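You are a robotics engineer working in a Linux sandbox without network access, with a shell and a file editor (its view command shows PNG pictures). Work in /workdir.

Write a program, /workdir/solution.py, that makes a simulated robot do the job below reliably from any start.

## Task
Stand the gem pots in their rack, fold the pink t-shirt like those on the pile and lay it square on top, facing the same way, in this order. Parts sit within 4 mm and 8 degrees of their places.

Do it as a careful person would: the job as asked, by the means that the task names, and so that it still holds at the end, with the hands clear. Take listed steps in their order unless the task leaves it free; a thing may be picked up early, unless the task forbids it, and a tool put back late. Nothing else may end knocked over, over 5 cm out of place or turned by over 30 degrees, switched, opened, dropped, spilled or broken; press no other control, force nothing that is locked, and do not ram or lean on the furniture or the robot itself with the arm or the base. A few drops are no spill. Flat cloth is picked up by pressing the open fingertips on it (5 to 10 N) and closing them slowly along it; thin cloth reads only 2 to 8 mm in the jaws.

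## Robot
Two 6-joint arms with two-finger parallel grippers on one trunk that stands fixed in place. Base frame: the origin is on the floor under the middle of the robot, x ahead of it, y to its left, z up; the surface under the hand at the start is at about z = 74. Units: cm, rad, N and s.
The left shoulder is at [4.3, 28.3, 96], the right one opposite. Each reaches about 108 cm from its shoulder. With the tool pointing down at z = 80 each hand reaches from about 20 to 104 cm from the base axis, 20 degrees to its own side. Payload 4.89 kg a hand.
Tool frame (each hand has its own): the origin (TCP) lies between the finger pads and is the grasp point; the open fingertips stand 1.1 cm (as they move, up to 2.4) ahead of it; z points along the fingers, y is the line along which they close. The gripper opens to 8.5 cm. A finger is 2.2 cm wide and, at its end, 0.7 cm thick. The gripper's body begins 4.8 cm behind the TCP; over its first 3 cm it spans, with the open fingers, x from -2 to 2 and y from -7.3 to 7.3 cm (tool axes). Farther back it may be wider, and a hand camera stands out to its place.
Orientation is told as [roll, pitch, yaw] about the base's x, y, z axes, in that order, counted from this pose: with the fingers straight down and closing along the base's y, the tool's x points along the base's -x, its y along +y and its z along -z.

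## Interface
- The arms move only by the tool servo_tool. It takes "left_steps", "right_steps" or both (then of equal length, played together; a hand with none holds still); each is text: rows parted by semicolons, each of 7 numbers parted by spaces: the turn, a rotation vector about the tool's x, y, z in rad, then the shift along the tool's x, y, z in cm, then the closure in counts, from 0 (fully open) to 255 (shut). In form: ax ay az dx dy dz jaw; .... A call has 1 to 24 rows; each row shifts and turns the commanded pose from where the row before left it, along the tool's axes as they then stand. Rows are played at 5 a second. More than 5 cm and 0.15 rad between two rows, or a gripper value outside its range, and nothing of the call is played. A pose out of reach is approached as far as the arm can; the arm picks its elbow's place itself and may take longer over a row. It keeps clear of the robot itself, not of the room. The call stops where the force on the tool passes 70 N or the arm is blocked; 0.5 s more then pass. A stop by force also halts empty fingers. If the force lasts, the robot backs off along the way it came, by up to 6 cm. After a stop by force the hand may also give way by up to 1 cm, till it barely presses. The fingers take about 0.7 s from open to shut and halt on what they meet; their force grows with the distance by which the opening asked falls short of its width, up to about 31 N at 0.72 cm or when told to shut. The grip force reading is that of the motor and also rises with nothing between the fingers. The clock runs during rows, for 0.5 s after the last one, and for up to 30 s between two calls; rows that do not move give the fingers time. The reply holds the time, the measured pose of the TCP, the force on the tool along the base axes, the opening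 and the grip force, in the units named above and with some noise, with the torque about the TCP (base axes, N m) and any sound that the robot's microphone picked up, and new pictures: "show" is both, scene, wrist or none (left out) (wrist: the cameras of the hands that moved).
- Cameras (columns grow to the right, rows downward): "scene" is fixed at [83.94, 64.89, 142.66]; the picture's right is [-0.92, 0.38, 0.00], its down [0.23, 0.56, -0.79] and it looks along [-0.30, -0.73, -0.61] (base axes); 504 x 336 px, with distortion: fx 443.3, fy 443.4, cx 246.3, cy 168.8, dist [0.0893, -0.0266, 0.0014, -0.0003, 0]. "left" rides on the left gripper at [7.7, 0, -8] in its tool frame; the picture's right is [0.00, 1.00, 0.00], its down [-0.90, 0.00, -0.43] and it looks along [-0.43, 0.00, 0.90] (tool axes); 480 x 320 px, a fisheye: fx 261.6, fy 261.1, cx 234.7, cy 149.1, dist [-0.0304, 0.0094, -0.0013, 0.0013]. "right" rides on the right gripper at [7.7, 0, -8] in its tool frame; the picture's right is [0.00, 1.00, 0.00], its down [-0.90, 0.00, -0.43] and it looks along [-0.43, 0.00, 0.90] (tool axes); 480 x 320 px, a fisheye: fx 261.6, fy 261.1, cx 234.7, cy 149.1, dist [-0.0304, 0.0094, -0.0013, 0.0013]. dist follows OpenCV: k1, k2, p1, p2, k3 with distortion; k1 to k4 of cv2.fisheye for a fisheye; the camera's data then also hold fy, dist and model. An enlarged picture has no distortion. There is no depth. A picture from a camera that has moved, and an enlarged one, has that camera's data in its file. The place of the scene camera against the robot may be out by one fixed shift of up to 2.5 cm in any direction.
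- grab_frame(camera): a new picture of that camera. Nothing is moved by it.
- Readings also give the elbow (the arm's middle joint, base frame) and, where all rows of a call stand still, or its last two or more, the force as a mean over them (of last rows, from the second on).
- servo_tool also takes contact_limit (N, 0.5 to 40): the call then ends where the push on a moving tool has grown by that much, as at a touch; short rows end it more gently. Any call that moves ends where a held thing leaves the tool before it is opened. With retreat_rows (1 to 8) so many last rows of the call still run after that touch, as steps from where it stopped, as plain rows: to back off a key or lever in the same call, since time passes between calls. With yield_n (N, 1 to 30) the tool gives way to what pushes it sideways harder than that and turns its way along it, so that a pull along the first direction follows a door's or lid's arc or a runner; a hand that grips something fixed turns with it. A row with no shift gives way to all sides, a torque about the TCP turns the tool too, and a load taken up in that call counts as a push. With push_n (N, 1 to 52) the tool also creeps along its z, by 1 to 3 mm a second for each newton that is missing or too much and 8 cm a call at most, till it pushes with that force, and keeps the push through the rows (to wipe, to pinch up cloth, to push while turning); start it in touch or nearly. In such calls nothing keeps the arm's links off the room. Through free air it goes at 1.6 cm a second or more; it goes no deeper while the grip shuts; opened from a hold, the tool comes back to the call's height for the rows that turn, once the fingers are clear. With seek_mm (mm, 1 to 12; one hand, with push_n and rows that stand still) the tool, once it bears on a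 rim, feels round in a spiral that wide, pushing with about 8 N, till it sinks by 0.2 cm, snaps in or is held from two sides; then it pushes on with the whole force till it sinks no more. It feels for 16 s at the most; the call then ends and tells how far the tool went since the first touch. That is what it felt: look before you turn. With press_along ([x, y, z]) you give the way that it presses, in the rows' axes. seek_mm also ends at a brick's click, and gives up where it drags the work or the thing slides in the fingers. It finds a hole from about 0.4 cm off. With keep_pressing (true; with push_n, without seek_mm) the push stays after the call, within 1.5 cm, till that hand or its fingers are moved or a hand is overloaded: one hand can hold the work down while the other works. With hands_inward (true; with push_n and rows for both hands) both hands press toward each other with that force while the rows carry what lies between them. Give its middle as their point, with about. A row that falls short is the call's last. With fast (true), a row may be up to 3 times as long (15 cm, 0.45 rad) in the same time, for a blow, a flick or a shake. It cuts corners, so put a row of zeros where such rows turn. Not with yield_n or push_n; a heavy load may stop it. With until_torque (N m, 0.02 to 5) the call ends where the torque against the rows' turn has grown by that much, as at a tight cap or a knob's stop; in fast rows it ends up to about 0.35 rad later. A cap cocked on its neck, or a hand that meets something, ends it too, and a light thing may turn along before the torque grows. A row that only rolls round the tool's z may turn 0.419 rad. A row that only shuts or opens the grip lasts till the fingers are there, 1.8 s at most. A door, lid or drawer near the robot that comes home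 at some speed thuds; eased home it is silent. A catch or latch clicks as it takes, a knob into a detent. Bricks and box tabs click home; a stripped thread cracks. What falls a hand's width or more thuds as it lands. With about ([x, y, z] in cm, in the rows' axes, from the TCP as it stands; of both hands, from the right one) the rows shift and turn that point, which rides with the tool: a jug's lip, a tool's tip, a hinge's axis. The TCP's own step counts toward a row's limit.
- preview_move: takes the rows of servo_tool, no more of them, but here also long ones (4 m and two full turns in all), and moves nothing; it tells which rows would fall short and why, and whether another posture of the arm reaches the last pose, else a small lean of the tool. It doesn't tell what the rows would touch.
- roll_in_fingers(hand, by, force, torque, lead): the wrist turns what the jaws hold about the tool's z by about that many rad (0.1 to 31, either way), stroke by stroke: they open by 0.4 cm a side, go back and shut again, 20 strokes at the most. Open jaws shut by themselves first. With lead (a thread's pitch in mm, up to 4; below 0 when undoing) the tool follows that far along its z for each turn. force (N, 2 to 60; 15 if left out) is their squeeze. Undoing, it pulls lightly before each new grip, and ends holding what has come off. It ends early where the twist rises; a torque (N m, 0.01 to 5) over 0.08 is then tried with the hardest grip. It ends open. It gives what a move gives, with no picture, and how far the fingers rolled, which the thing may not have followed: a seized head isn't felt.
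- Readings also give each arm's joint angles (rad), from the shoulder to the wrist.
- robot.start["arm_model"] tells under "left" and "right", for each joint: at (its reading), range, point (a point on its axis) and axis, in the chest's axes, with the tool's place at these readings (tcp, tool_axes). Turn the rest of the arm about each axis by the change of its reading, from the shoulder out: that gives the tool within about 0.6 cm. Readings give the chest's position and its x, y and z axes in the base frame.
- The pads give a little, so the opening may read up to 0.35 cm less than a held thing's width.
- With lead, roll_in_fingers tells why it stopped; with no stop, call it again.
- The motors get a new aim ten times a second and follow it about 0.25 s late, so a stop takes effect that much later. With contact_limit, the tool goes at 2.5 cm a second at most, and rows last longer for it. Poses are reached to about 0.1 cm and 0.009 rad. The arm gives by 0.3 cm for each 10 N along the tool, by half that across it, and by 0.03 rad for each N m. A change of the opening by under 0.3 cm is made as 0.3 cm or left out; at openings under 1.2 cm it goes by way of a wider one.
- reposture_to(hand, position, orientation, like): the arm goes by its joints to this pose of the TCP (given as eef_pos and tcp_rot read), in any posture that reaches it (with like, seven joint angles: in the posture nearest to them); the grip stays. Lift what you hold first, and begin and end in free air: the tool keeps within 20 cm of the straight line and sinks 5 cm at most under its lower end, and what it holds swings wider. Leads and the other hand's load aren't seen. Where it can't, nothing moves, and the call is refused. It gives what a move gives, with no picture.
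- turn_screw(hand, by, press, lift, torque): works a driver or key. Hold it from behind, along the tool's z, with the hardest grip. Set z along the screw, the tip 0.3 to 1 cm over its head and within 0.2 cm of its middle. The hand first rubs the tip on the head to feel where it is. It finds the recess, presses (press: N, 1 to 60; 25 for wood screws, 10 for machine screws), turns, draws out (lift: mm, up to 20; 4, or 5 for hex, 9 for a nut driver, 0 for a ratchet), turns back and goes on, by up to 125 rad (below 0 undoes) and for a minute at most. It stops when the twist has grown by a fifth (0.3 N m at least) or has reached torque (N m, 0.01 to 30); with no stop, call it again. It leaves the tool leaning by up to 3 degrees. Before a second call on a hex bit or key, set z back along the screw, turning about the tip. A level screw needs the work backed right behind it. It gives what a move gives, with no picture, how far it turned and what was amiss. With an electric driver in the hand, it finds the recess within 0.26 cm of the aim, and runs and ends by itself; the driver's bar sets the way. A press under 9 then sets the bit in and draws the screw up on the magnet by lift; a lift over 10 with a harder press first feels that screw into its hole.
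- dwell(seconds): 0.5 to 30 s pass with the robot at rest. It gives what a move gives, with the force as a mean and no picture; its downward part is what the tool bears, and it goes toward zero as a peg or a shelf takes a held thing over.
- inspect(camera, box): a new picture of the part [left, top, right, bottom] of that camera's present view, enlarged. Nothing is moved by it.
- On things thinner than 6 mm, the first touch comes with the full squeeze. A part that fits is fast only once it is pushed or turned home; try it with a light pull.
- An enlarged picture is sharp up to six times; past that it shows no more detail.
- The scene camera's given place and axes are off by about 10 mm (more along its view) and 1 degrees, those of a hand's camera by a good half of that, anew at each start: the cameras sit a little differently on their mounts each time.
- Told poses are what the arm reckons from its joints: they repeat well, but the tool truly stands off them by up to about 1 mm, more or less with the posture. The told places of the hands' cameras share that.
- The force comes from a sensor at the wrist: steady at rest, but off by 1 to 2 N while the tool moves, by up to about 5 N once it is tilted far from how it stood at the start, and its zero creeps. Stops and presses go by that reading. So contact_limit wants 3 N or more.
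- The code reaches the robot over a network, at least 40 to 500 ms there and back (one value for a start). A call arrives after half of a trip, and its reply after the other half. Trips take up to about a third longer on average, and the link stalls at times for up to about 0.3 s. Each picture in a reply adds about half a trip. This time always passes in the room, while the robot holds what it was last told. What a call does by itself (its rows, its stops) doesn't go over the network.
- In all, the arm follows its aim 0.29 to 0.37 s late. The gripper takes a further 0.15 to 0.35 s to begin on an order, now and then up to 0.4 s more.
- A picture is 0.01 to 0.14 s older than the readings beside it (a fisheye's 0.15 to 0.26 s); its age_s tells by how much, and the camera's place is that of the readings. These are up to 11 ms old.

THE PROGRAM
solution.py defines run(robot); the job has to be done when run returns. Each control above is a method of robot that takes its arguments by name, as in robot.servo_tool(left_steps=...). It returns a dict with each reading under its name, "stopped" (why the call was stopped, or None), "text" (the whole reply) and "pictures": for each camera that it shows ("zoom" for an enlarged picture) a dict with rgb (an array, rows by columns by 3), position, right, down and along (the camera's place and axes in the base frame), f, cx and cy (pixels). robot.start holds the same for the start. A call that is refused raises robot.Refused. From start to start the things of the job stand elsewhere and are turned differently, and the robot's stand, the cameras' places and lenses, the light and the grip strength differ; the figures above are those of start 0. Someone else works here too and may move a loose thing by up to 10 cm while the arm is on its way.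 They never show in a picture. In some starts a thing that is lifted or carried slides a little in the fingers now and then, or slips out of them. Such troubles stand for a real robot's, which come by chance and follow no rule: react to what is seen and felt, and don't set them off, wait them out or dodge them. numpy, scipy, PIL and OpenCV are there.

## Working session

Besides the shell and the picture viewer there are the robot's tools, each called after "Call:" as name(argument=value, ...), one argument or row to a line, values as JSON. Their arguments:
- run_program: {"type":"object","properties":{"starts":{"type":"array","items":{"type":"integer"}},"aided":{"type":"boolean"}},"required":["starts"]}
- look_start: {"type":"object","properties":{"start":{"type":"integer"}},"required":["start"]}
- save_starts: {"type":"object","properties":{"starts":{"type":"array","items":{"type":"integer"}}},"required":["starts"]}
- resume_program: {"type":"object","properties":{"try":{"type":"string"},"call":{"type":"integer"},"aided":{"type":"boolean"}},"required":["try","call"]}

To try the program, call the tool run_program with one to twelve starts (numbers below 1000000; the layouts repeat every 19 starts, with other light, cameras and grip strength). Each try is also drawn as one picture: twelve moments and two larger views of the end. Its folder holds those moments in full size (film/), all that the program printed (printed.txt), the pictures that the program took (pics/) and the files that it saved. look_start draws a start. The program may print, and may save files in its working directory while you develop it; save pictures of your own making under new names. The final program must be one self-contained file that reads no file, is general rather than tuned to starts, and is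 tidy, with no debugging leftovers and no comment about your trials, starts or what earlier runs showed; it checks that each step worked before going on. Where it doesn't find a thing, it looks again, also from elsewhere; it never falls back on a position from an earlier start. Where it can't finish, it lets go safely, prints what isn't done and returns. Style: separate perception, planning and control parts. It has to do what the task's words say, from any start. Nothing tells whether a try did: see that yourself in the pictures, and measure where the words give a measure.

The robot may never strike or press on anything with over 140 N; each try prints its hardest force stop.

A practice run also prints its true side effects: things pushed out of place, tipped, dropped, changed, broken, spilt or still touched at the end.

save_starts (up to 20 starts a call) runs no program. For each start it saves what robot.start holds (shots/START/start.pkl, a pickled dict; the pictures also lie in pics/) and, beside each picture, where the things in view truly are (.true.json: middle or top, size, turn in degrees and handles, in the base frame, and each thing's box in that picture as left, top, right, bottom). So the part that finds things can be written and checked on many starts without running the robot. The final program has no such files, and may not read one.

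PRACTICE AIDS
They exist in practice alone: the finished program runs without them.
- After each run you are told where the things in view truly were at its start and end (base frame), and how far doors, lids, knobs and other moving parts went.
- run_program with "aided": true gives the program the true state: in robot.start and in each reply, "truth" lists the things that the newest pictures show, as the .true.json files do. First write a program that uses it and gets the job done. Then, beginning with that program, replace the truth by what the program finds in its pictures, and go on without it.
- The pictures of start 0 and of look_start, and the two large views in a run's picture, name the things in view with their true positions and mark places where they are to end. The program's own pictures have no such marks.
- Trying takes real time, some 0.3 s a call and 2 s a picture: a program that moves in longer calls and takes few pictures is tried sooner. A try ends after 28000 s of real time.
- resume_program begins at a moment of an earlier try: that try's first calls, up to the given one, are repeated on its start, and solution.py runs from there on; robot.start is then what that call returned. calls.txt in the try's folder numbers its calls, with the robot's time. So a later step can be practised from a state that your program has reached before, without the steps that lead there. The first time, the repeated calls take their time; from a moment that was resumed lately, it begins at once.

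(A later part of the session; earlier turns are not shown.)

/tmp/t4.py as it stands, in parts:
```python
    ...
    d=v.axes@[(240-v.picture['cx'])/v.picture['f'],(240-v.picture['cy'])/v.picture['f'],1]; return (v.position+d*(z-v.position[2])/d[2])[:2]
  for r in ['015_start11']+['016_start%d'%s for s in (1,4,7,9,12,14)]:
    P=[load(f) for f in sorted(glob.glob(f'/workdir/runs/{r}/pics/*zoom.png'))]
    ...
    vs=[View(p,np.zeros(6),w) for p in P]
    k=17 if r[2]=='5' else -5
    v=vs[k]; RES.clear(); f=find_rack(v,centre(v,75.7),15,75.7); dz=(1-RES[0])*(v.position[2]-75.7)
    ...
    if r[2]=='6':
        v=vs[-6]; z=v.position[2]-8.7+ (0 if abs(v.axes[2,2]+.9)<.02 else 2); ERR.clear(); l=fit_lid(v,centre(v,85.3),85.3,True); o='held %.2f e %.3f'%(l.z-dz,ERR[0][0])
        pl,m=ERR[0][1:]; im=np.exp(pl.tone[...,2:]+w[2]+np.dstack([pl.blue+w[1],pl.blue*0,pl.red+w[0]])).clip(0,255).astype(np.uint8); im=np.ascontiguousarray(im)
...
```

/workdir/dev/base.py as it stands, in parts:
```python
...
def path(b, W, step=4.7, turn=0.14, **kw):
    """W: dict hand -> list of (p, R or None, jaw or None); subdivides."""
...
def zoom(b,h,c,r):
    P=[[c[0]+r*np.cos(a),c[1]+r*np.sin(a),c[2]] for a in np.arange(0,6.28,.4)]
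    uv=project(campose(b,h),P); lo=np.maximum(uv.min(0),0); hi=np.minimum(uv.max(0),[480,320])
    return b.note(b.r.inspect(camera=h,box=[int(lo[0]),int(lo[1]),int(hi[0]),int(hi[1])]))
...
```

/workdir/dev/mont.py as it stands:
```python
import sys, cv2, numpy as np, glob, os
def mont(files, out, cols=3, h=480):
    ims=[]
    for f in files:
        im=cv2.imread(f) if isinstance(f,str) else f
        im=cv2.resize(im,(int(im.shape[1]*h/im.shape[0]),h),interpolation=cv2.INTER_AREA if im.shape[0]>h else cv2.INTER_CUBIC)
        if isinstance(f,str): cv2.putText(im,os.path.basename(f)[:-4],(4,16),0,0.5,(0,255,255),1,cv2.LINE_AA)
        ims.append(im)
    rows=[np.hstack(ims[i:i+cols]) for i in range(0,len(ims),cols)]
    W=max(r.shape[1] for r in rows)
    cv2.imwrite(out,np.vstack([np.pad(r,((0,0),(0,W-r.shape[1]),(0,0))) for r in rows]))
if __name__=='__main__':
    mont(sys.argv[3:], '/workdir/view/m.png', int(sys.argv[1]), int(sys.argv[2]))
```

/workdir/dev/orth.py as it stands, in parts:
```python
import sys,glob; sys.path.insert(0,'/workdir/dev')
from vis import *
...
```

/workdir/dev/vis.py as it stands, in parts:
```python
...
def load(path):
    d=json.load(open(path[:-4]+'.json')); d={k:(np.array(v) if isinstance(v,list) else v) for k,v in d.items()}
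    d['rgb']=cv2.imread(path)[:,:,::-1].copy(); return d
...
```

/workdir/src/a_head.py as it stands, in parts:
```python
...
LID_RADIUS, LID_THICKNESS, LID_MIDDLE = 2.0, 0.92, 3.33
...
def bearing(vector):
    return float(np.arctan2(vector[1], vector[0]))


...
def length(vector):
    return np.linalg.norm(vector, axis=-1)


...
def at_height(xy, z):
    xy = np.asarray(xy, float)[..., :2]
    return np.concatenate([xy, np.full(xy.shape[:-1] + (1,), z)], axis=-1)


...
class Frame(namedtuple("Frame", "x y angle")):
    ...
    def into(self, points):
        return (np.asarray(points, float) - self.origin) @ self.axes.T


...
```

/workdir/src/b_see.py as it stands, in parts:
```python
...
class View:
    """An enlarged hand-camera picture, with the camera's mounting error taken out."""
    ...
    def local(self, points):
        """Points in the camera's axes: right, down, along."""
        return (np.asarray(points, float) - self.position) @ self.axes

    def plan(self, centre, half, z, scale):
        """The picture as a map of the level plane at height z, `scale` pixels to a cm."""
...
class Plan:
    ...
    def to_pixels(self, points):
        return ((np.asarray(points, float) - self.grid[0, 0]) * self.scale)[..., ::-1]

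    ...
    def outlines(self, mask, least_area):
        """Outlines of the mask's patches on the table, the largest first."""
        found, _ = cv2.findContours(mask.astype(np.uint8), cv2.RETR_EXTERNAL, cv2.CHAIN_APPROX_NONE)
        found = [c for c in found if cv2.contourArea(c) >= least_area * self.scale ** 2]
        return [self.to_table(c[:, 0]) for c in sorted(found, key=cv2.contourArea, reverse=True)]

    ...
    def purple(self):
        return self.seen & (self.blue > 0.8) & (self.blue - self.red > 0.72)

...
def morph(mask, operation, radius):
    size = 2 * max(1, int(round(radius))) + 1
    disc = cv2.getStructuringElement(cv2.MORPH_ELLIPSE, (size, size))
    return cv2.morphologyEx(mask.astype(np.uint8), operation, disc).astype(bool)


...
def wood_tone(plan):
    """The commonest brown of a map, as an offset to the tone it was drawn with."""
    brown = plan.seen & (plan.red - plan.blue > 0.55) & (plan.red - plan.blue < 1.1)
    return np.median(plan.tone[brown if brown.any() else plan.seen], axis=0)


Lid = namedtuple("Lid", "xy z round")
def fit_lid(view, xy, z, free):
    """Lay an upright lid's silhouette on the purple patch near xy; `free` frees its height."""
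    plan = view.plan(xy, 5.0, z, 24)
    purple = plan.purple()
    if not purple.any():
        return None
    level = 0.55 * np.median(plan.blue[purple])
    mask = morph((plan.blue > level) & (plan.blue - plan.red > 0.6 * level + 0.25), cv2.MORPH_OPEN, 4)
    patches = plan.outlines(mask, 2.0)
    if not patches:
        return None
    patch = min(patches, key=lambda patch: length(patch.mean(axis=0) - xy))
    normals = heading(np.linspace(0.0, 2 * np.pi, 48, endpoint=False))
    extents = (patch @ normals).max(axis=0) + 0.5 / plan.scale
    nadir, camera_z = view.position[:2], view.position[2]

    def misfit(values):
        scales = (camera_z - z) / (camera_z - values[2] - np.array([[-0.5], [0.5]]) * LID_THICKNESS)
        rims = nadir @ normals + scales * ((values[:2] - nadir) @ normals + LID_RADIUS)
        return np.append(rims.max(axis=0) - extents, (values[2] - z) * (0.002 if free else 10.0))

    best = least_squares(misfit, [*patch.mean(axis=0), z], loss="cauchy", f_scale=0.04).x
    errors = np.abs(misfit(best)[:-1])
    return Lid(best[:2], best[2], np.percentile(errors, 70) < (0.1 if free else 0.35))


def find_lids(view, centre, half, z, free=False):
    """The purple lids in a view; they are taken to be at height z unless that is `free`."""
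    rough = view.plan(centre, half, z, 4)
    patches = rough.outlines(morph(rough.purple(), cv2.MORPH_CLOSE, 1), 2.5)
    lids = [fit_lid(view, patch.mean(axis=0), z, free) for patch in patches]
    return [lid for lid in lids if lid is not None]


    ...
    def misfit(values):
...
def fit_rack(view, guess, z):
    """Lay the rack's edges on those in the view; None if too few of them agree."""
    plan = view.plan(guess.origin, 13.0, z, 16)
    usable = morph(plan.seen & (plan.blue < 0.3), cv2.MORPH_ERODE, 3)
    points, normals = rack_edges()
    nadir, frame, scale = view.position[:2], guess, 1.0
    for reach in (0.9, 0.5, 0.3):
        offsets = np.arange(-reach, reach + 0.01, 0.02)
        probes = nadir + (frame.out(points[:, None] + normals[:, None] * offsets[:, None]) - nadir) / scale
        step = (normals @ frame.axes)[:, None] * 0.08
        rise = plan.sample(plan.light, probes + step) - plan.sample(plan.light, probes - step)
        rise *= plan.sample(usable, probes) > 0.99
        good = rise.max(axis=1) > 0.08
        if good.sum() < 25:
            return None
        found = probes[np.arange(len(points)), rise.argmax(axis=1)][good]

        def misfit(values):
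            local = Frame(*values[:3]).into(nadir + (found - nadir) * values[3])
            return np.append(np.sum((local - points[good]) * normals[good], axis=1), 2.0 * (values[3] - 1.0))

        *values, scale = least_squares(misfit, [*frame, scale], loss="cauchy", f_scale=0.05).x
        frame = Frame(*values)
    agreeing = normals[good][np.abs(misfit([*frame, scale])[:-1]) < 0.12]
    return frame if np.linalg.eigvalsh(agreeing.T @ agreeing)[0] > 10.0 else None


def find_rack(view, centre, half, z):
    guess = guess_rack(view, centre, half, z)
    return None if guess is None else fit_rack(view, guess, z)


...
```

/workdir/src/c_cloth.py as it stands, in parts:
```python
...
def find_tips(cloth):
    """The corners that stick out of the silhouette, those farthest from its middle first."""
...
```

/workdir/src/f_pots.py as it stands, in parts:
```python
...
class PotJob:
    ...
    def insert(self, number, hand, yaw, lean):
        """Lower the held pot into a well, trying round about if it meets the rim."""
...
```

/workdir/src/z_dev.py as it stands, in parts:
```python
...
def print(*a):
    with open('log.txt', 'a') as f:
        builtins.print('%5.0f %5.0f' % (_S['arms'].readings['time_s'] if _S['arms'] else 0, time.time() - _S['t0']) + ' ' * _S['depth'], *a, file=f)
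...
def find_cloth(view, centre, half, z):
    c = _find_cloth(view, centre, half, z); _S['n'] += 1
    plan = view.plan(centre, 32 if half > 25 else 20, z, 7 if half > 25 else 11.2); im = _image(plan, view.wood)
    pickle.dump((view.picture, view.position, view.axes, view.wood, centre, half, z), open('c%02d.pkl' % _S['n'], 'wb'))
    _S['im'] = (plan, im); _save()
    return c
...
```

View /workdir/start0/pics/000_scene.png

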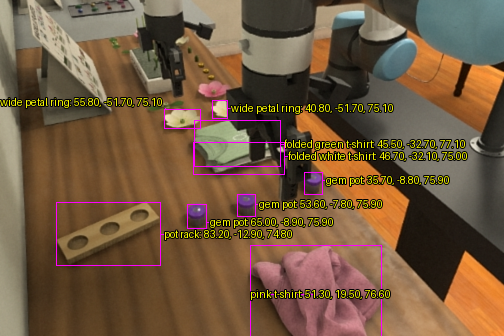

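View /workdir/view/m.png

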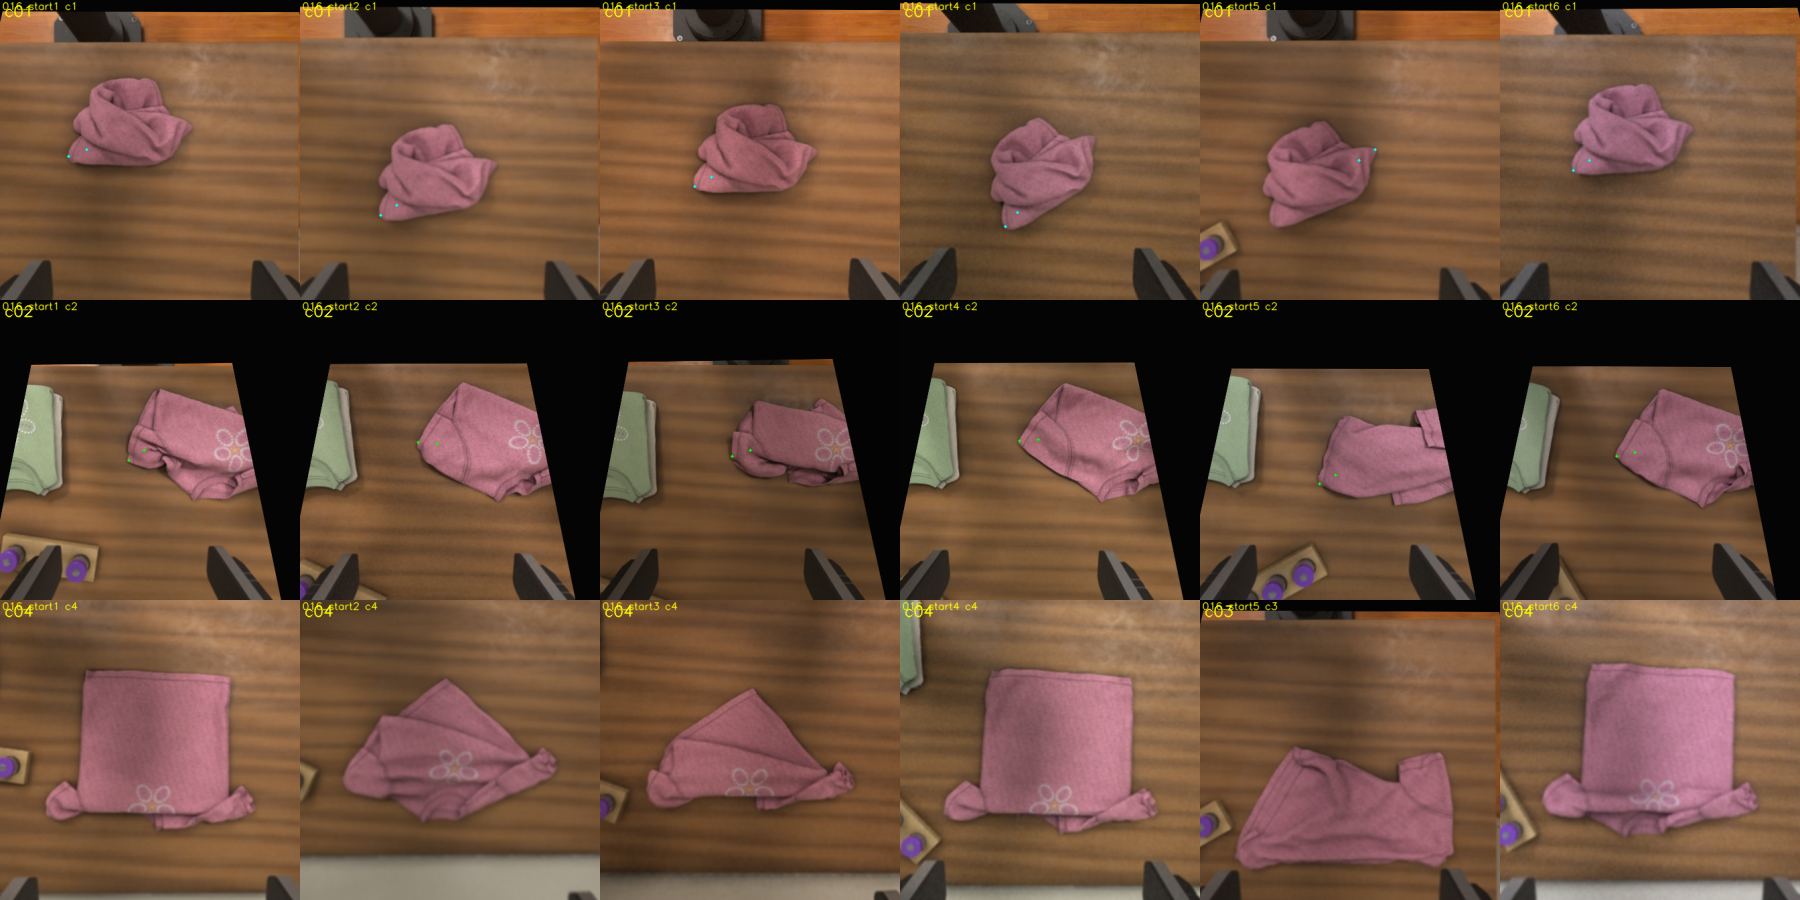

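```bash
cd /workdir; for s in 1 4 6 8 9 11 12 2 3 14 5 7; do echo -n "s$s: "; grep -E "shut|hoist|tauten" runs/016_start$s/log.txt | sed -E 's/.*< (\w+).*(F\[[^]]*\]) o([0-9.]+) \|.*(F\[[^]]*\]) o([0-9.]+)/\1 \3 \5/' | tr '\n' ';'; grep tauten runs/016_start$s/log.txt | sed -E 's/.*= \(\{([^}]*)\}.*/\1/'; done; python3 dev/mont.py 6 300 $(for s in 7 8 9 11 12 14; do ls runs/016_start$s/c*.png | head -1; done) $(for s in 7 8 9 11 12 14; do ls runs/016_start$s/c*.png | sed -n 2p; done) $(for s in 7 8 9 11 12 14; do ls runs/016_start$s/c*.png | tail -1; done); cat dev/base.py | head -30; tail -5 runs/016_start1/calls.txt
```

```text
s1: shut 0.52 8.51;hoist 0.49 8.51;shut 0.49 0.43;hoist 0.49 0.43;tauten 0.49 0.43;l:20.48 r:-20.48
s4: shut 0.41 8.53;hoist 0.41 8.53;shut 0.41 0.36;hoist 0.36 0.36;tauten 0.41 0.36;l:20.58 r:-20.58
s6: shut 0.44 8.51;hoist 0.44 8.51;shut 0.40 0.44;hoist 0.40 0.44;tauten 0.44 0.44;l:20.88 r:-20.88
s8: shut 0.41 8.53;hoist 0.41 8.53;shut 0.41 0.31;hoist 0.41 0.31;tauten 0.41 0.31;l:20.96 r:-20.96
s9: shut 0.47 8.46;hoist 0.43 8.46;shut 0.43 0.59;hoist 0.43 0.47;tauten 0.43 0.47;l:19.47 r:-19.47
s11: shut 0.56 8.52;hoist 0.48 8.52;shut 0.48 0.40;hoist 0.48 0.40;tauten 0.48 0.40;l:20.65 r:-20.65
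s12: shut 0.48 8.51;hoist 0.45 8.51;shut 0.45 0.80;hoist 0.38 0.45;tauten 0.45 0.45;l:20.57 r:-20.57
s2: shut 0.43 8.52;hoist 0.43 8.52;shut 0.43 0.48;hoist 0.43 0.48;tauten 0.43 0.48;l:20.67 r:-20.67
s3: shut 0.40 8.52;hoist 0.40 8.52;shut 0.40 0.44;hoist 0.40 0.44;tauten 0.40 0.44;l:19.21 r:-19.21
s14: shut 0.48 8.53;hoist 0.43 8.53;shut 0.43 0.60;hoist 0.43 0.52;tauten 0.48 0.52;l:19.36 r:-19.36
s5: shut 0.37 8.53;hoist 0.27 8.53;shut 0.27 0.37;hoist 0.27 0.31;tauten 0.31 0.31;l:21.68 r:-21.68
s7: shut 0.35 8.51;hoist 0.29 8.51;shut 0.29 0.33;hoist 0.29 0.33;tauten 0.29 0.33;l:22.58 r:-22.58
import time, pickle, os
import numpy as np, cv2
from scipy.spatial.transform import Rotation as Rot, Slerp
R0 = np.diag([-1., 1., -1.])
def rpy_to_R(rpy): return Rot.from_euler('xyz', rpy).as_matrix() @ R0
def R_to_rpy(R): return Rot.from_matrix(R @ R0).as_euler('xyz')
def down(yaw=0., pitch=0., roll=0.):
    return rpy_to_R([roll, pitch, yaw])
class Bot:
    def __init__(s, robot):
        s.r = robot; s.last = robot.start; s.read = dict(robot.start)
        s.p = {}; s.R = {}; s.jaw = {}
        for h in ('left', 'right'):
            s.sync(h); s.jaw[h] = 0 if s.read[h+'_opening'] > 8 else (255 if s.read[h+'_opening'] < 1.5 else int(255*(1-s.read[h+'_opening']/8.5)))
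    def sync(s, h):
        s.p[h] = np.array(s.read[h+'_eef_pos'], float); s.R[h] = rpy_to_R(s.read[h+'_tcp_rot'])
    def note(s, rep):
        s.last = rep; s.read.update(rep); return rep
    def rows(s, h, poses):
        p, R = s.p[h], s.R[h]; out = []
        for q, Q, j in poses:
            a = Rot.from_matrix(R.T @ Q).as_rotvec(); d = R.T @ (np.array(q) - p)
            out.append(' '.join('%.5f' % v for v in [*a, *d]) + ' %d' % j); p, R = np.array(q, float), Q
        return ';'.join(out)
    def play(s, paths, **kw):
        n = len(next(iter(paths.values())))
        for i in range(0, n, 24):
            part = {h: P[i:i+24] for h, P in paths.items()}
            args = {h+'_steps': s.rows(h, P) for h, P in part.items()}
            k = dict(kw)
113 217.3 s servo_tool
114 218.4 s servo_tool
115 218.6 s inspect
116 220.7 s servo_tool
117 220.9 s inspect
```

View /workdir/view/m.png

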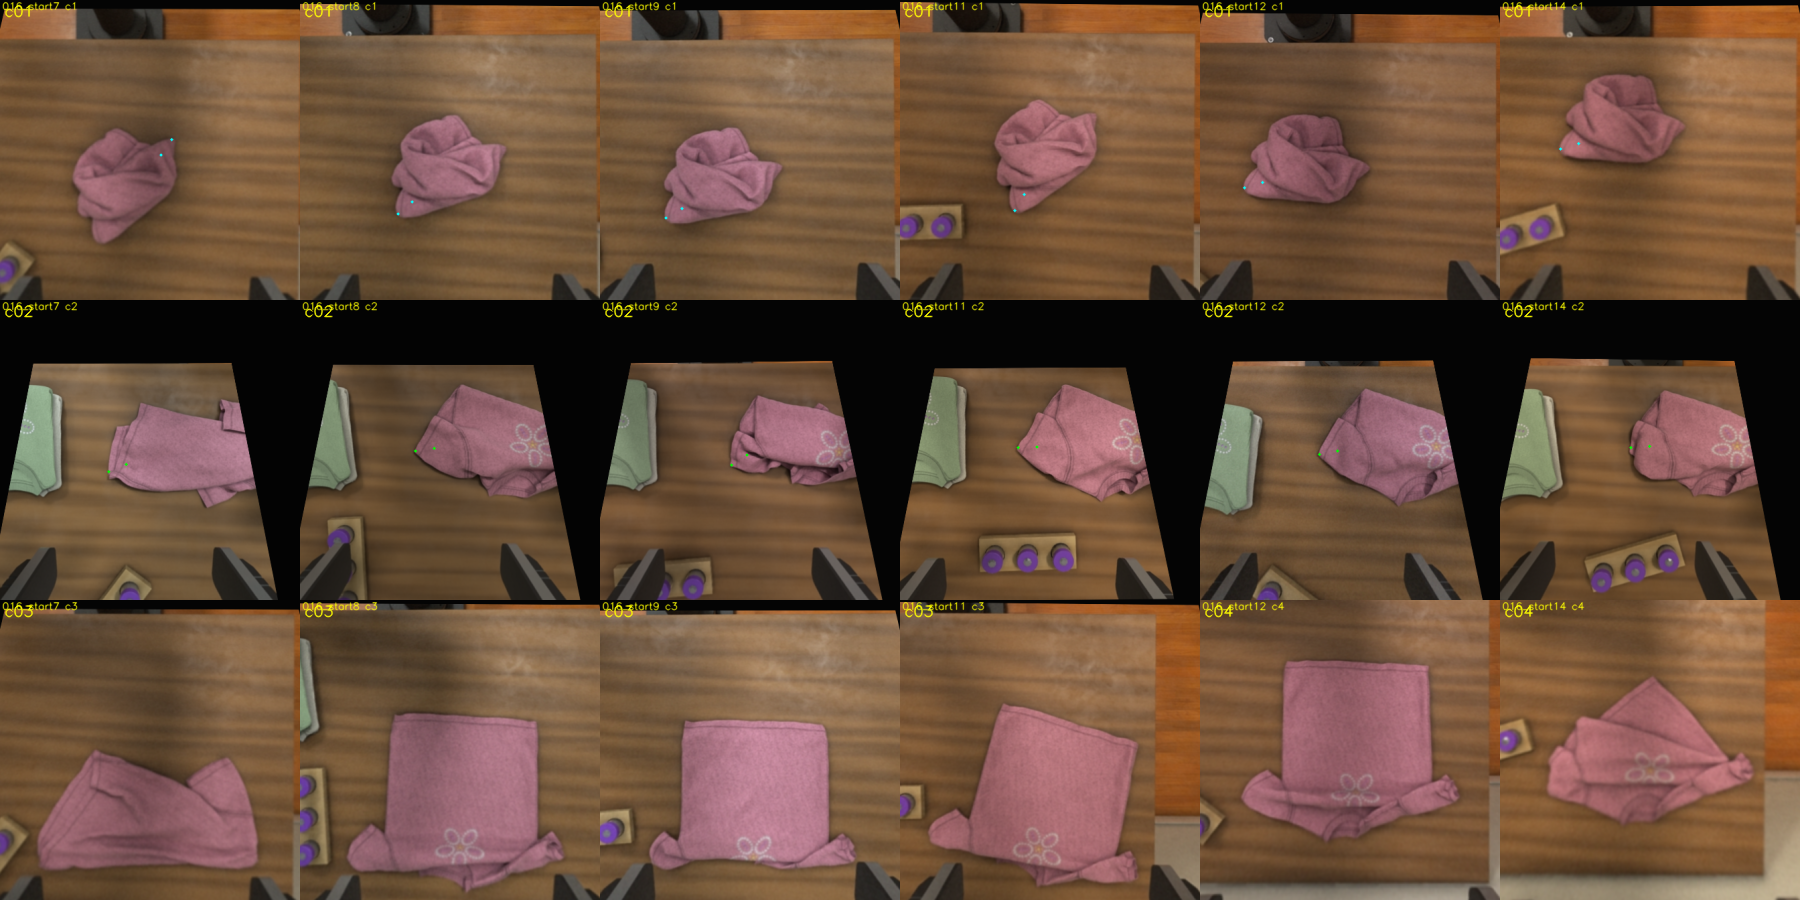

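```bash
cd /workdir; cat > dev/cl.py <<'EOF'
import pickle, glob, sys, numpy as np, cv2
sys.path.insert(0,'/workdir/dev')
from mont import mont
exec(''.join(open(f).read() for f in sorted(glob.glob('/workdir/src/[a-y]_*.py'))))
np.set_printoptions(precision=2,suppress=True,linewidth=200)
def getview(f):
    pic,pos,axes,wood,centre,half,z=pickle.load(open(f,'rb'))
    v=View(pic,np.zeros(6),wood); v.position,v.axes=pos,axes
    return v,centre,half,z
def getcloth(f):
    v,centre,half,z=getview(f); return find_cloth(v,centre,half,z)
def image(plan,wood,gain=1.0):
    t=plan.tone+wood
    im=np.exp(np.dstack([t[...,1]+t[...,2],t[...,2],t[...,0]+t[...,2]]))
    return np.ascontiguousarray(np.clip(im*105/np.exp(wood[2])*0.8*gain,0,255).astype(np.uint8))
def ortho(f,half=30,scale=8,centre=None,z=None):
    v,c,h,z0=getview(f)
    if centre is None:
        cl=find_cloth(v,c,h,z0); centre=(cl.outline.min(0)+cl.outline.max(0))/2
    p=v.plan(centre,half,z or z0,scale); return p,image(p,v.wood)
def draw(p,im,pts,col=(0,255,255),closed=True):
    cv2.polylines(im,[np.round(p.to_pixels(pts)*8).astype(np.int32)],closed,col,1,cv2.LINE_AA,3)
def label(im,t): cv2.putText(im,t,(3,14),0,0.5,(0,255,255),1,cv2.LINE_AA); return im
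EOF
cat > /tmp/t5.py <<'EOF'
exec(open('/workdir/dev/cl.py').read())
for s in (1,2,3,4,5,6,7,8,9,11,12,14):
    c=getcloth(f'/workdir/runs/016_start{s}/c01.pkl')
    inner=morph(c.mask,cv2.MORPH_ERODE,2)
    o=[]
    for t in find_tips(c)[:4]:
        near=inner&(length(c.plan.grid-t.xy)<6)
        l=c.plan.light[near]
        o.append('(%4.0f° d%.1f a%.0f sd%.3f dark%.3f)'%(np.degrees(bearing(t.xy-c.middle)),length(t.xy-c.middle),(c.mask&(length(c.plan.grid-t.xy)<6)).sum()/25,l.std(),np.median(l)-np.percentile(l,5)))
    print(s,*o)
for s in (2,3,14,5,7,1):
    c=getcloth(sorted(glob.glob(f'/workdir/runs/016_start{s}/c*.pkl'))[-1])
    inner=morph(c.mask,cv2.MORPH_ERODE,2)
    o=[]
    for t in find_tips(c)[:5]:
        near=inner&(length(c.plan.grid-t.xy)<6)
        l=c.plan.light[near]
        o.append('(%s a%.0f sd%.3f)'%(np.round(t.xy),(c.mask&(length(c.plan.grid-t.xy)<8)).sum()/25,l.std()))
    print(s,*o)
EOF
python3 /tmp/t5.py
```

```text
1 ( -63° d14.1 a31 sd0.116 dark0.271) (  90° d14.1 a28 sd0.119 dark0.224) ( -98° d11.3 a44 sd0.138 dark0.347) ( 147° d11.2 a40 sd0.124 dark0.283)
2 ( -52° d14.1 a33 sd0.082 dark0.193) ( 101° d14.0 a29 sd0.109 dark0.207) ( 158° d11.5 a39 sd0.100 dark0.234) ( -88° d11.2 a45 sd0.091 dark0.224)
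3 ( -59° d14.3 a31 sd0.134 dark0.349) (  93° d13.8 a30 sd0.091 dark0.147) ( 148° d11.4 a40 sd0.112 dark0.241) ( -96° d11.3 a43 sd0.142 dark0.344)
4 ( -31° d14.0 a33 sd0.180 dark0.450) ( 124° d13.8 a29 sd0.083 dark0.154) ( 178° d11.4 a39 sd0.086 dark0.204) ( -67° d11.2 a45 sd0.136 dark0.286)
5 ( 112° d14.1 a28 sd0.091 dark0.194) ( -41° d14.1 a32 sd0.115 dark0.292) ( 168° d11.4 a40 sd0.137 dark0.303) ( -76° d11.4 a43 sd0.092 dark0.216)
6 ( -56° d14.2 a32 sd0.134 dark0.325) (  95° d14.0 a29 sd0.128 dark0.228) ( -93° d11.3 a44 sd0.127 dark0.316) ( 154° d11.2 a42 sd0.129 dark0.280)
7 ( 130° d14.0 a29 sd0.058 dark0.111) ( -24° d14.0 a33 sd0.101 dark0.242) ( -56° d11.5 a44 sd0.103 dark0.217) (-171° d11.4 a40 sd0.111 dark0.283)
8 ( -45° d14.1 a33 sd0.155 dark0.408) ( 108° d13.9 a29 sd0.096 dark0.193) ( 167° d11.5 a40 sd0.086 dark0.201) ( -78° d11.4 a44 sd0.131 dark0.302)
9 ( -52° d14.1 a32 sd0.084 dark0.201) ( 100° d14.1 a28 sd0.108 dark0.217) ( 158° d11.5 a39 sd0.102 dark0.236) ( -86° d11.3 a44 sd0.099 dark0.248)
11 ( -26° d14.0 a32 sd0.206 dark0.502) ( 126° d13.9 a29 sd0.087 dark0.186) ( -60° d11.3 a44 sd0.176 dark0.404) (-176° d11.3 a40 sd0.077 dark0.155)
12 ( -67° d14.0 a32 sd0.096 dark0.227) (  86° d13.9 a28 sd0.118 dark0.247) ( 142° d11.4 a39 sd0.141 dark0.311) (-103° d11.2 a44 sd0.092 dark0.214)
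14 ( -65° d14.0 a32 sd0.162 dark0.458) (  87° d14.0 a29 sd0.091 dark0.168) (-101° d11.3 a44 sd0.125 dark0.329) ( 143° d11.2 a40 sd0.113 dark0.263)
2 ([86. 47.] a52 sd0.100) ([89.  2.] a60 sd0.044) ([82. 45.] a63 sd0.111) ([66. 23.] a62 sd0.066) ([75.  9.] a79 sd0.106)
3 ([91. 28.] a46 sd0.155) ([ 94. -15.] a62 sd0.122) ([86. 25.] a62 sd0.153) ([70.  6.] a60 sd0.075) ([95.  7.] a81 sd0.265)
14 ([89. 51.] a54 sd0.125) ([84. 49.] a63 sd0.126) ([92.  7.] a63 sd0.078) ([67. 30.] a60 sd0.050) ([76. 14.] a76 sd0.074)
5 ([91. -2.] a60 sd0.072) ([90. 44.] a68 sd0.052) ([69. 42.] a59 sd0.060) ([67. 10.] a66 sd0.149)
7 ([89. -6.] a58 sd0.077) ([88. 41.] a61 sd0.064) ([66. 34.] a61 sd0.064) ([64.  6.] a63 sd0.093)
1 ([83. -7.] a50 sd0.146) ([81. 38.] a48 sd0.128) ([53. 33.] a55 sd0.055) ([52.  2.] a60 sd0.084)
```

```bash
cd /workdir; sed -i '1s/^/import numpy as np, cv2\n/' /tmp/t4.py; timeout 500 python3 /tmp/t4.py
```

```text
old 0
  015_start11 dz -0.45 [-0.33  0.11 -0.22] [0.03 0.01 0.13] Traceback (most recent call last):
  File "/tmp/t4.py", line 24, in <module>
    v=vs[k]; RES.clear(); f=find_rack(v,centre(v,75.7),15,75.7); dz=(1-RES[0])*(v.position[2]-75.7)
                                                                       ~~~^^^
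IndexError: list index out of range
```

```bash
cd /workdir; python3 - <<'EOF'
import glob,json
from PIL import Image
for r in ('016_start1','016_start4'):
    fs=sorted(glob.glob(f'runs/{r}/pics/*zoom.png'))
    print(r,len(fs),[(f.split('/')[-1][:3],round(json.load(open(f[:-4]+'.json'))['position'][2])) for f in fs])
EOF
```

```text
016_start1 30 [('002', 130), ('003', 130), ('006', 121), ('008', 103), ('011', 103), ('015', 121), ('017', 103), ('020', 103), ('022', 99), ('025', 94), ('032', 94), ('033', 94), ('044', 99), ('046', 94), ('054', 94), ('055', 94), ('064', 99), ('067', 94), ('076', 99), ('078', 130), ('079', 130), ('082', 94), ('089', 94), ('090', 94), ('099', 99), ('101', 116), ('104', 125), ('117', 113), ('142', 125), ('144', 131)]
016_start4 30 [('002', 130), ('003', 130), ('006', 121), ('008', 103), ('011', 103), ('015', 121), ('017', 103), ('020', 103), ('022', 99), ('025', 94), ('032', 94), ('033', 94), ('042', 99), ('045', 94), ('052', 94), ('053', 94), ('065', 99), ('067', 94), ('076', 99), ('079', 130), ('080', 130), ('082', 94), ('090', 94), ('091', 94), ('100', 99), ('103', 116), ('105', 125), ('119', 113), ('141', 125), ('143', 131)]
```

```bash
cd /workdir; python3 - <<'EOF'
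s=open('/tmp/t4.py').read()
s=s.replace("k=17 if r[2]=='5' else -5","k=17 if r[2]=='5' else max(i for i,p in enumerate(P) if 106<p['position'][2]<118 and i<len(P)-4 and i>10 and P[i-1]['position'][2]<104)-1")
s=s.replace("v=vs[-6];","v=vs[k-1];").replace("['015_start11']+","")
open('/tmp/t4.py','w').write(s)
EOF
timeout 500 python3 /tmp/t4.py
```

```text
old 0
  016_start1 dz -0.30 [-0.35 -0.56 -0.04] [0.03 0.03 0.01] held 85.89 e 0.189
  016_start4 dz -0.12 [-0.48 -0.46  0.01] [0.03 0.04 0.01] held 85.32 e 0.155Traceback (most recent call last):
  File "/tmp/t4.py", line 23, in <module>
    k=17 if r[2]=='5' else max(i for i,p in enumerate(P) if 106<p['position'][2]<118 and i<len(P)-4 and i>10 and P[i-1]['position'][2]<104)-1
                           ~~~^^^^^^^^^^^^^^^^^^^^^^^^^^^^^^^^^^^^^^^^^^^^^^^^^^^^^^^^^^^^^^^^^^^^^^^^^^^^^^^^^^^^^^^^^^^^^^^^^^^^^^^^^^^^^
ValueError: max() iterable argument is empty
```

```bash
cd /workdir; python3 - <<'EOF'
s=open('/tmp/t4.py').read()
i=s.index("k=17 if"); j=s.index("\n",i)
s=s[:i]+"k=max(i for i,p in enumerate(P) if 96<p['position'][2]<104)"+s[j:]
open('/tmp/t4.py','w').write(s)
EOF
timeout 500 python3 /tmp/t4.py
```

```text
old 0
  016_start1 dz -0.30 [-0.35 -0.56 -0.04] [0.03 0.03 0.01] held 85.89 e 0.189
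  016_start4 dz -0.12 [-0.48 -0.46  0.01] [0.03 0.04 0.01] held 85.32 e 0.155
  016_start7 dz 0.59 [-0.15 -0.19 -0.44] [0.02 0.03 0.03] held 85.28 e 0.129
  016_start9 dz -0.10 [-0.22  0.05 -0.65] [0.02 0.02 0.04] held 85.18 e 0.174
  016_start12 dz 0.05 [-0.28 -0.25 -0.08] [0.02 0.03 0.01] held 85.30 e 0.032
  016_start14 dz -0.72 [-0.47 -0.42  0.03] [0.04 0.02 0.01] held 85.35 e 0.030
new 0.5
  016_start1 dz -0.30 [-0.52 -0.71 -0.21] [0.03 0.03 0.01] held 85.03 e 0.027
  016_start4 dz -0.12 [-0.65 -0.62 -0.12] [0.04 0.04 0.01] held 85.20 e 0.030
  016_start7 dz 0.59 [-0.42 -0.35 -0.61] [0.02 0.02 0.04] held 85.20 e 0.058
  016_start9 dz -0.10 [-0.26 -0.16 -0.9 ] [0.02 0.02 0.05] held 85.10 e 0.033
  016_start12 dz 0.05 [-0.52 -0.4  -0.22] [0.03 0.03 0.01] held 85.06 e 0.109
  016_start14 dz -0.72 [-0.68 -0.49 -0.16] [0.04 0.02 0.01] held 85.32 e 0.041
new 0.4
  016_start1 dz -0.30 [-0.29 -0.48 -0.02] [0.03 0.03 0.01] held 85.06 e 0.026
  016_start4 dz -0.12 [-0.39 -0.35  0.04] [0.04 0.03 0.  ] held 85.24 e 0.021
  016_start7 dz 0.59 [-0.14 -0.16 -0.45] [0.02 0.02 0.03] held 85.21 e 0.048
  016_start9 dz -0.10 [-0.05  0.03 -0.63] [0.02 0.01 0.04] held 85.14 e 0.029
  016_start12 dz 0.05 [-0.27 -0.2  -0.06] [0.02 0.03 0.01] held 85.07 e 0.088
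  016_start14 dz -0.72 [-0.42 -0.26  0.01] [0.03 0.02 0.01] held 85.34 e 0.035
```

```bash
cd /workdir; python3 - <<'EOF'
p='src/b_see.py'; s=open(p).read()
old=s[s.index("    level = 0.55 *"):s.index("    patches = plan.outlines(mask, 2.0)")]
new='''    depth = np.exp(plan.light) * (np.exp(plan.blue) + 2.0 * np.exp(plan.red) - 3.0)
    mask = (depth > 0.4 * np.median(depth[purple])) & morph(purple, cv2.MORPH_DILATE, 6)
'''
s=s.replace(old,new).replace("patches = plan.outlines(mask, 2.0)","patches = plan.outlines(morph(mask, cv2.MORPH_OPEN, 4), 2.0)")
open(p,'w').write(s)
EOF
cat > /tmp/t6.py <<'EOF'
import numpy as np, cv2,pickle,glob,time,json,sys
sys.path.insert(0,'/workdir/dev')
from vis import load
from mont import mont
src=open('/workdir/src/a_head.py').read()+open('/workdir/src/b_see.py').read()
src=src.replace("    errors = np.abs(misfit(best)[:-1])\n","    errors = np.abs(misfit(best)[:48]); ERR.append((np.percentile(errors,70),best[-1],plan,mask))\n").replace("    agreeing = n","    RES.append(scale)\n    agreeing = n")
new=src.replace("(camera_z - values[2] - np.array([[-0.5], [0.5]]) * LID_THICKNESS)","(camera_z - values[2] - LID_THICKNESS / 2 + np.array([[0.0], [values[3]]]))").replace("(values[2] - z) * (0.002 if free else 10.0))","[(values[2] - z) * (0.002 if free else 10.0), 0.05*(values[3]-LID_THICKNESS)])").replace("[*patch.mean(axis=0), z]","[*patch.mean(axis=0), z, LID_THICKNESS]")
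np.set_printoptions(precision=2,suppress=True,linewidth=200)
for name,code in (('old',src),('new',new)):
  ERR=[];RES=[]; exec(code); print(name)
  def centre(v,z):
    d=v.axes@[(240-v.picture['cx'])/v.picture['f'],(240-v.picture['cy'])/v.picture['f'],1]; return (v.position+d*(z-v.position[2])/d[2])[:2]
  ims=[]
  for r in ['016_start%d'%s for s in (1,4,7,9,12,14)]:
    P=[load(f) for f in sorted(glob.glob(f'/workdir/runs/{r}/pics/*zoom.png'))]
    left=r.endswith('11')or r.endswith('t9')
    w=wood_tone(View(P[0 if left else 1],np.zeros(6),np.zeros(3)).plan((62,15 if left else -10),22,74,2))
    vs=[View(p,np.zeros(6),w) for p in P]
    k=max(i for i,p in enumerate(P) if 96<p['position'][2]<104)
    v=vs[k]; RES.clear(); f=find_rack(v,centre(v,75.7),15,75.7); dz=(1-RES[0])*(v.position[2]-75.7)
    ERR.clear(); L=find_lids(v,centre(v,77.9),13,77.9,True); e=[x[1] for x in ERR]
    print(' ',r,'dz %.2f'%dz,np.array([l.z-dz-77.93 for l in L]),np.array(e),np.array([f.into(l.xy) for l in L]).ravel(), f.into(v.position[:2]))
    for _,_,pl,m in ERR:
        im=np.exp(pl.tone[...,2:]+w[2]+np.dstack([pl.blue+w[1],pl.blue*0,pl.red+w[0]])).clip(0,255).astype(np.uint8); im=np.ascontiguousarray(im)
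        cv2.drawContours(im,cv2.findContours(m.astype(np.uint8),0,1)[0],-1,(0,255,0),1); ims.append(im)
mont(ims[:12],'/workdir/view/m.png',6,240)
EOF
python3 /tmp/t6.py
```

```text
old
  016_start1 dz -0.30 [-0.29 -0.48 -0.02] [77.34 77.15 77.61] [-6.96  0.02  6.9  -0.03  0.07  0.  ] [-0.11 -0.16]
  016_start4 dz -0.12 [-0.39 -0.35  0.04] [77.42 77.46 77.85] [-6.98  0.02  7.    0.13 -0.02  0.17] [0.39 0.6 ]
  016_start7 dz 0.59 [-0.14 -0.16 -0.45] [78.38 78.36 78.07] [-6.74 -0.01  0.17 -0.02  7.05 -0.17] [2.76 4.07]
  016_start9 dz -0.10 [-0.05  0.03 -0.63] [77.78 77.85 77.19] [-6.64 -0.08  0.24 -0.09  7.08 -0.15] [-0.99  3.06]
  016_start12 dz 0.05 [-0.27 -0.2  -0.06] [77.72 77.78 77.92] [ 6.96 -0.16  0.1  -0.12 -6.9  -0.05] [-5.89  4.1 ]
  016_start14 dz -0.72 [-0.42 -0.26  0.01] [76.79 76.95 77.22] [ 7.07 -0.11 -6.91 -0.11  0.08 -0.05] [0.06 3.12]
new
  016_start1 dz -0.30 [ 0.09 -0.06 -0.02] [0.31 0.32 0.92] [-6.79  0.01  6.71 -0.03  0.07  0.  ] [-0.11 -0.16]
  016_start4 dz -0.12 [-0.22 -0.01  0.04] [-0.27  0.31  0.92] [-6.77  0.03  6.85  0.14 -0.02  0.17] [0.39 0.6 ]
  016_start7 dz 0.59 [-0.08  0.02 -0.1 ] [0.87 0.38 0.25] [-6.71  0.01  0.21  0.04  6.94 -0.06] [2.76 4.07]
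  016_start9 dz -0.10 [ 0.15  0.11 -0.02] [0.59 0.18 0.28] [-6.56 -0.04  0.23 -0.07  6.77 -0.03] [-0.99  3.06]
  016_start12 dz 0.05 [-0.14  0.04  0.04] [0.84 0.49 0.51] [ 6.87 -0.13 -0.   -0.05 -6.89 -0.01] [-5.89  4.1 ]
  016_start14 dz -0.72 [-0.2  -0.12  0.06] [-0.29  0.72  0.45] [ 6.84 -0.01 -6.84 -0.08  0.08 -0.03] [0.06 3.12]
```

```bash
cd /workdir; python3 - <<'EOF'
p='src/b_see.py'; s=open(p).read()
old=s[s.index("    def misfit(values):\n        scales = (camera_z - z)"):s.index("def find_lids")]
new='''    def misfit(values):
        """Values: the lid's middle, and how much of its shaded side counts as purple."""
        rim_heights = values[2] + LID_THICKNESS / 2 - np.array([[0.0], [values[3]]])
        scales = (camera_z - z) / (camera_z - rim_heights)
        rims = nadir @ normals + scales * ((values[:2] - nadir) @ normals + LID_RADIUS)
        priors = [(values[2] - z) * (0.002 if free else 10.0), (values[3] - LID_THICKNESS / 2) * 0.1]
        return np.append(rims.max(axis=0) - extents, priors)

    best = least_squares(misfit, [*patch.mean(axis=0), z, LID_THICKNESS / 2], loss="cauchy", f_scale=0.04).x
    errors = np.abs(misfit(best)[:len(extents)])
    return Lid(best[:2], best[2], np.percentile(errors, 70) < (0.11 if free else 0.35))


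'''
s=s.replace(old,new)
open(p,'w').write(s)
EOF
cat > /tmp/t7.py <<'EOF'
import numpy as np, cv2,pickle,glob,time,json,sys
sys.path.insert(0,'/workdir/dev')
from vis import load
from mont import mont
src=open('/workdir/src/a_head.py').read()+open('/workdir/src/b_see.py').read()
src=src.replace("    return Lid(best[:2]","    ERR.append((np.percentile(errors,70),best[-1],plan,mask))\n    return Lid(best[:2]")
np.set_printoptions(precision=2,suppress=True,linewidth=200)
ERR=[]; exec(src)
def centre(v,z):
    d=v.axes@[(240-v.picture['cx'])/v.picture['f'],(240-v.picture['cy'])/v.picture['f'],1]; return (v.position+d*(z-v.position[2])/d[2])[:2]
ims=[]
for r in ['016_start%d'%s for s in (1,2,3,4,5,6,7,8,9,11,12,14)]:
    P=[load(f) for f in sorted(glob.glob(f'/workdir/runs/{r}/pics/*zoom.png'))]
    left=r.endswith('11')or r.endswith('t9')
    w=wood_tone(View(P[0 if left else 1],np.zeros(6),np.zeros(3)).plan((62,15 if left else -10),22,74,2))
    o=''
    for k in range(9,len(P)):
        if np.allclose(P[k]['position'],P[k-1]['position'],atol=0.02):
            v=View(P[k],np.zeros(6),w); ERR.clear(); l=fit_lid(v,centre(v,85.3),85.3,True)
            o+=' | z%.2f e%.3f t%.2f %s'%(l.z,ERR[0][0],ERR[0][1],v.local(at_height(l.xy,l.z)))
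    print(r,o)
    _,_,pl,m=ERR[0]; im=np.exp(pl.tone[...,2:]+w[2]+np.dstack([pl.blue+w[1],pl.blue*0,pl.red+w[0]])).clip(0,255).astype(np.uint8); im=np.ascontiguousarray(im)
    cv2.drawContours(im,cv2.findContours(m.astype(np.uint8),0,1)[0],-1,(0,255,0),1); ims.append(im)
mont(ims[:12],'/workdir/view/m.png',6,240)
EOF
python3 /tmp/t7.py
```

```text
016_start1  | z84.65 e0.016 t1.17 [ 0.13  3.18 11.91] | z84.59 e0.018 t1.19 [ 0.12  3.22 11.94] | z84.57 e0.017 t1.16 [ 0.14  3.26 11.82]
016_start2  | z85.59 e0.016 t1.23 [ 0.37  3.69 11.06] | z85.40 e0.019 t1.24 [ 0.35  3.69 11.11] | z85.49 e0.023 t1.26 [ 0.36  3.66 11.18]
016_start3  | z84.32 e0.019 t1.20 [-0.15  3.48 12.35] | z84.33 e0.017 t1.29 [-0.16  3.56 12.47] | z84.47 e0.019 t1.23 [-0.18  3.52 12.28]
016_start4  | z85.04 e0.015 t1.05 [-0.71  3.5  11.61] | z85.05 e0.017 t1.00 [-0.72  3.41 11.57]
016_start5  | z85.24 e0.013 t1.08 [ 0.15  2.82 10.99] | z85.28 e0.013 t1.15 [ 0.15  2.86 11.04] | z85.16 e0.017 t1.14 [ 0.14  2.8  11.08]
016_start6  | z85.29 e0.026 t1.25 [ 0.24  3.12 11.19] | z85.29 e0.030 t1.15 [ 0.24  2.91 11.08] | z85.17 e0.026 t1.20 [ 0.25  3.   11.22]
016_start7  | z85.49 e0.015 t1.26 [ 0.15  3.33 10.91] | z85.71 e0.020 t1.22 [ 0.15  3.29 10.85] | z85.52 e0.020 t1.25 [ 0.15  3.41 10.92]
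016_start8  | z84.97 e0.018 t1.19 [-0.43  3.03 11.4 ] | z85.02 e0.018 t1.20 [-0.44  3.03 11.47] | z84.90 e0.023 t1.24 [-0.45  2.98 11.44]
016_start9  | z85.27 e0.014 t1.17 [ 0.29  3.26 11.11] | z84.93 e0.017 t1.13 [ 0.31  3.52 11.74] | z84.82 e0.013 t1.18 [ 0.31  3.58 11.8 ]
016_start11  | z84.53 e0.010 t1.22 [ 0.5   3.59 12.17] | z84.51 e0.011 t1.21 [ 0.5   3.65 12.22] | z84.61 e0.012 t1.23 [ 0.5   3.63 12.13]
016_start12  | z84.83 e0.014 t1.23 [-0.08  3.72 11.92] | z84.94 e0.012 t1.19 [-0.09  3.57 11.79] | z84.79 e0.040 t1.34 [-0.12  3.77 12.31]
016_start14  | z84.31 e0.017 t1.23 [-0.37  3.35 12.33] | z84.83 e0.012 t1.18 [ 0.23  3.62 12.05] | z84.35 e0.025 t1.17 [-0.37  3.21 12.3 ]
```

View /workdir/view/m.png

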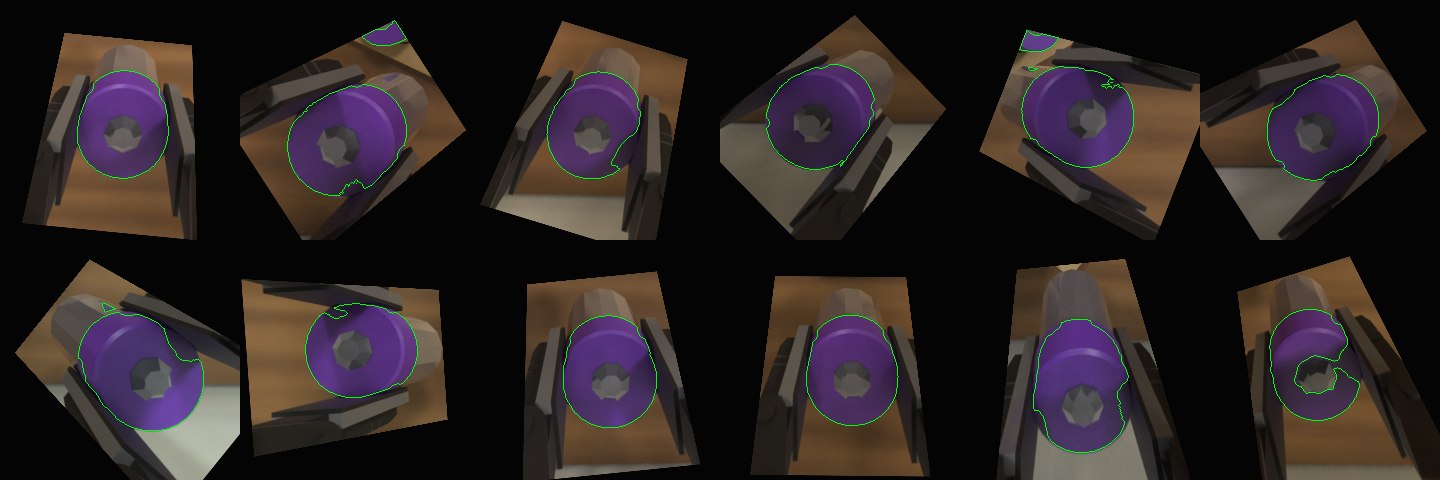

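```bash
cd /workdir; cat > /tmp/t8.py <<'EOF'
exec(open('/tmp/t7.py').read().split('ims=[]')[0])
import re
rows=[]
for r in ['016_start%d'%s for s in (1,2,3,4,5,6,7,8,9,11,12,14)]:
    P=[load(f) for f in sorted(glob.glob(f'/workdir/runs/{r}/pics/*zoom.png'))]
    left=r.endswith('11')or r.endswith('t9')
    w=wood_tone(View(P[0 if left else 1],np.zeros(6),np.zeros(3)).plan((62,15 if left else -10),22,74,2))
    for k in range(2,len(P)-4):
        if not 90<P[k]['position'][2]<110 or np.allclose(P[k]['position'],P[k-1]['position'],atol=0.02) or (k+1<len(P) and np.allclose(P[k]['position'],P[k+1]['position'],atol=0.02)): continue
        v=View(P[k],np.zeros(6),w); ERR.clear()
        L=find_lids(v,centre(v,77.3),16,77.3,True)
        if len(L)!=len(ERR): continue
        for l,e in zip(L,ERR):
            if l.round: rows.append((length(l.xy-v.position[:2])/(v.position[2]-l.z),e[1],v.position[2]))
rows=np.array(rows)
for a in np.arange(0.1,1.0,0.1):
    m=(rows[:,0]>a)&(rows[:,0]<a+.1)
    if m.any(): print('%.1f'%a,m.sum(),np.percentile(rows[m,1],[10,50,90]))
EOF
python3 /tmp/t8.py
```

```text
0.1 18 [0.16 0.3  0.44]
0.2 30 [0.26 0.4  0.6 ]
0.3 58 [0.29 0.54 0.75]
0.4 58 [0.64 0.83 0.89]
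0.5 15 [0.74 0.85 1.03]
0.6 18 [0.7  0.83 0.91]
0.7 1 [0.85 0.85 0.85]
0.8 1 [0.91 0.91 0.91]
0.9 1 [0.94 0.94 0.94]
```

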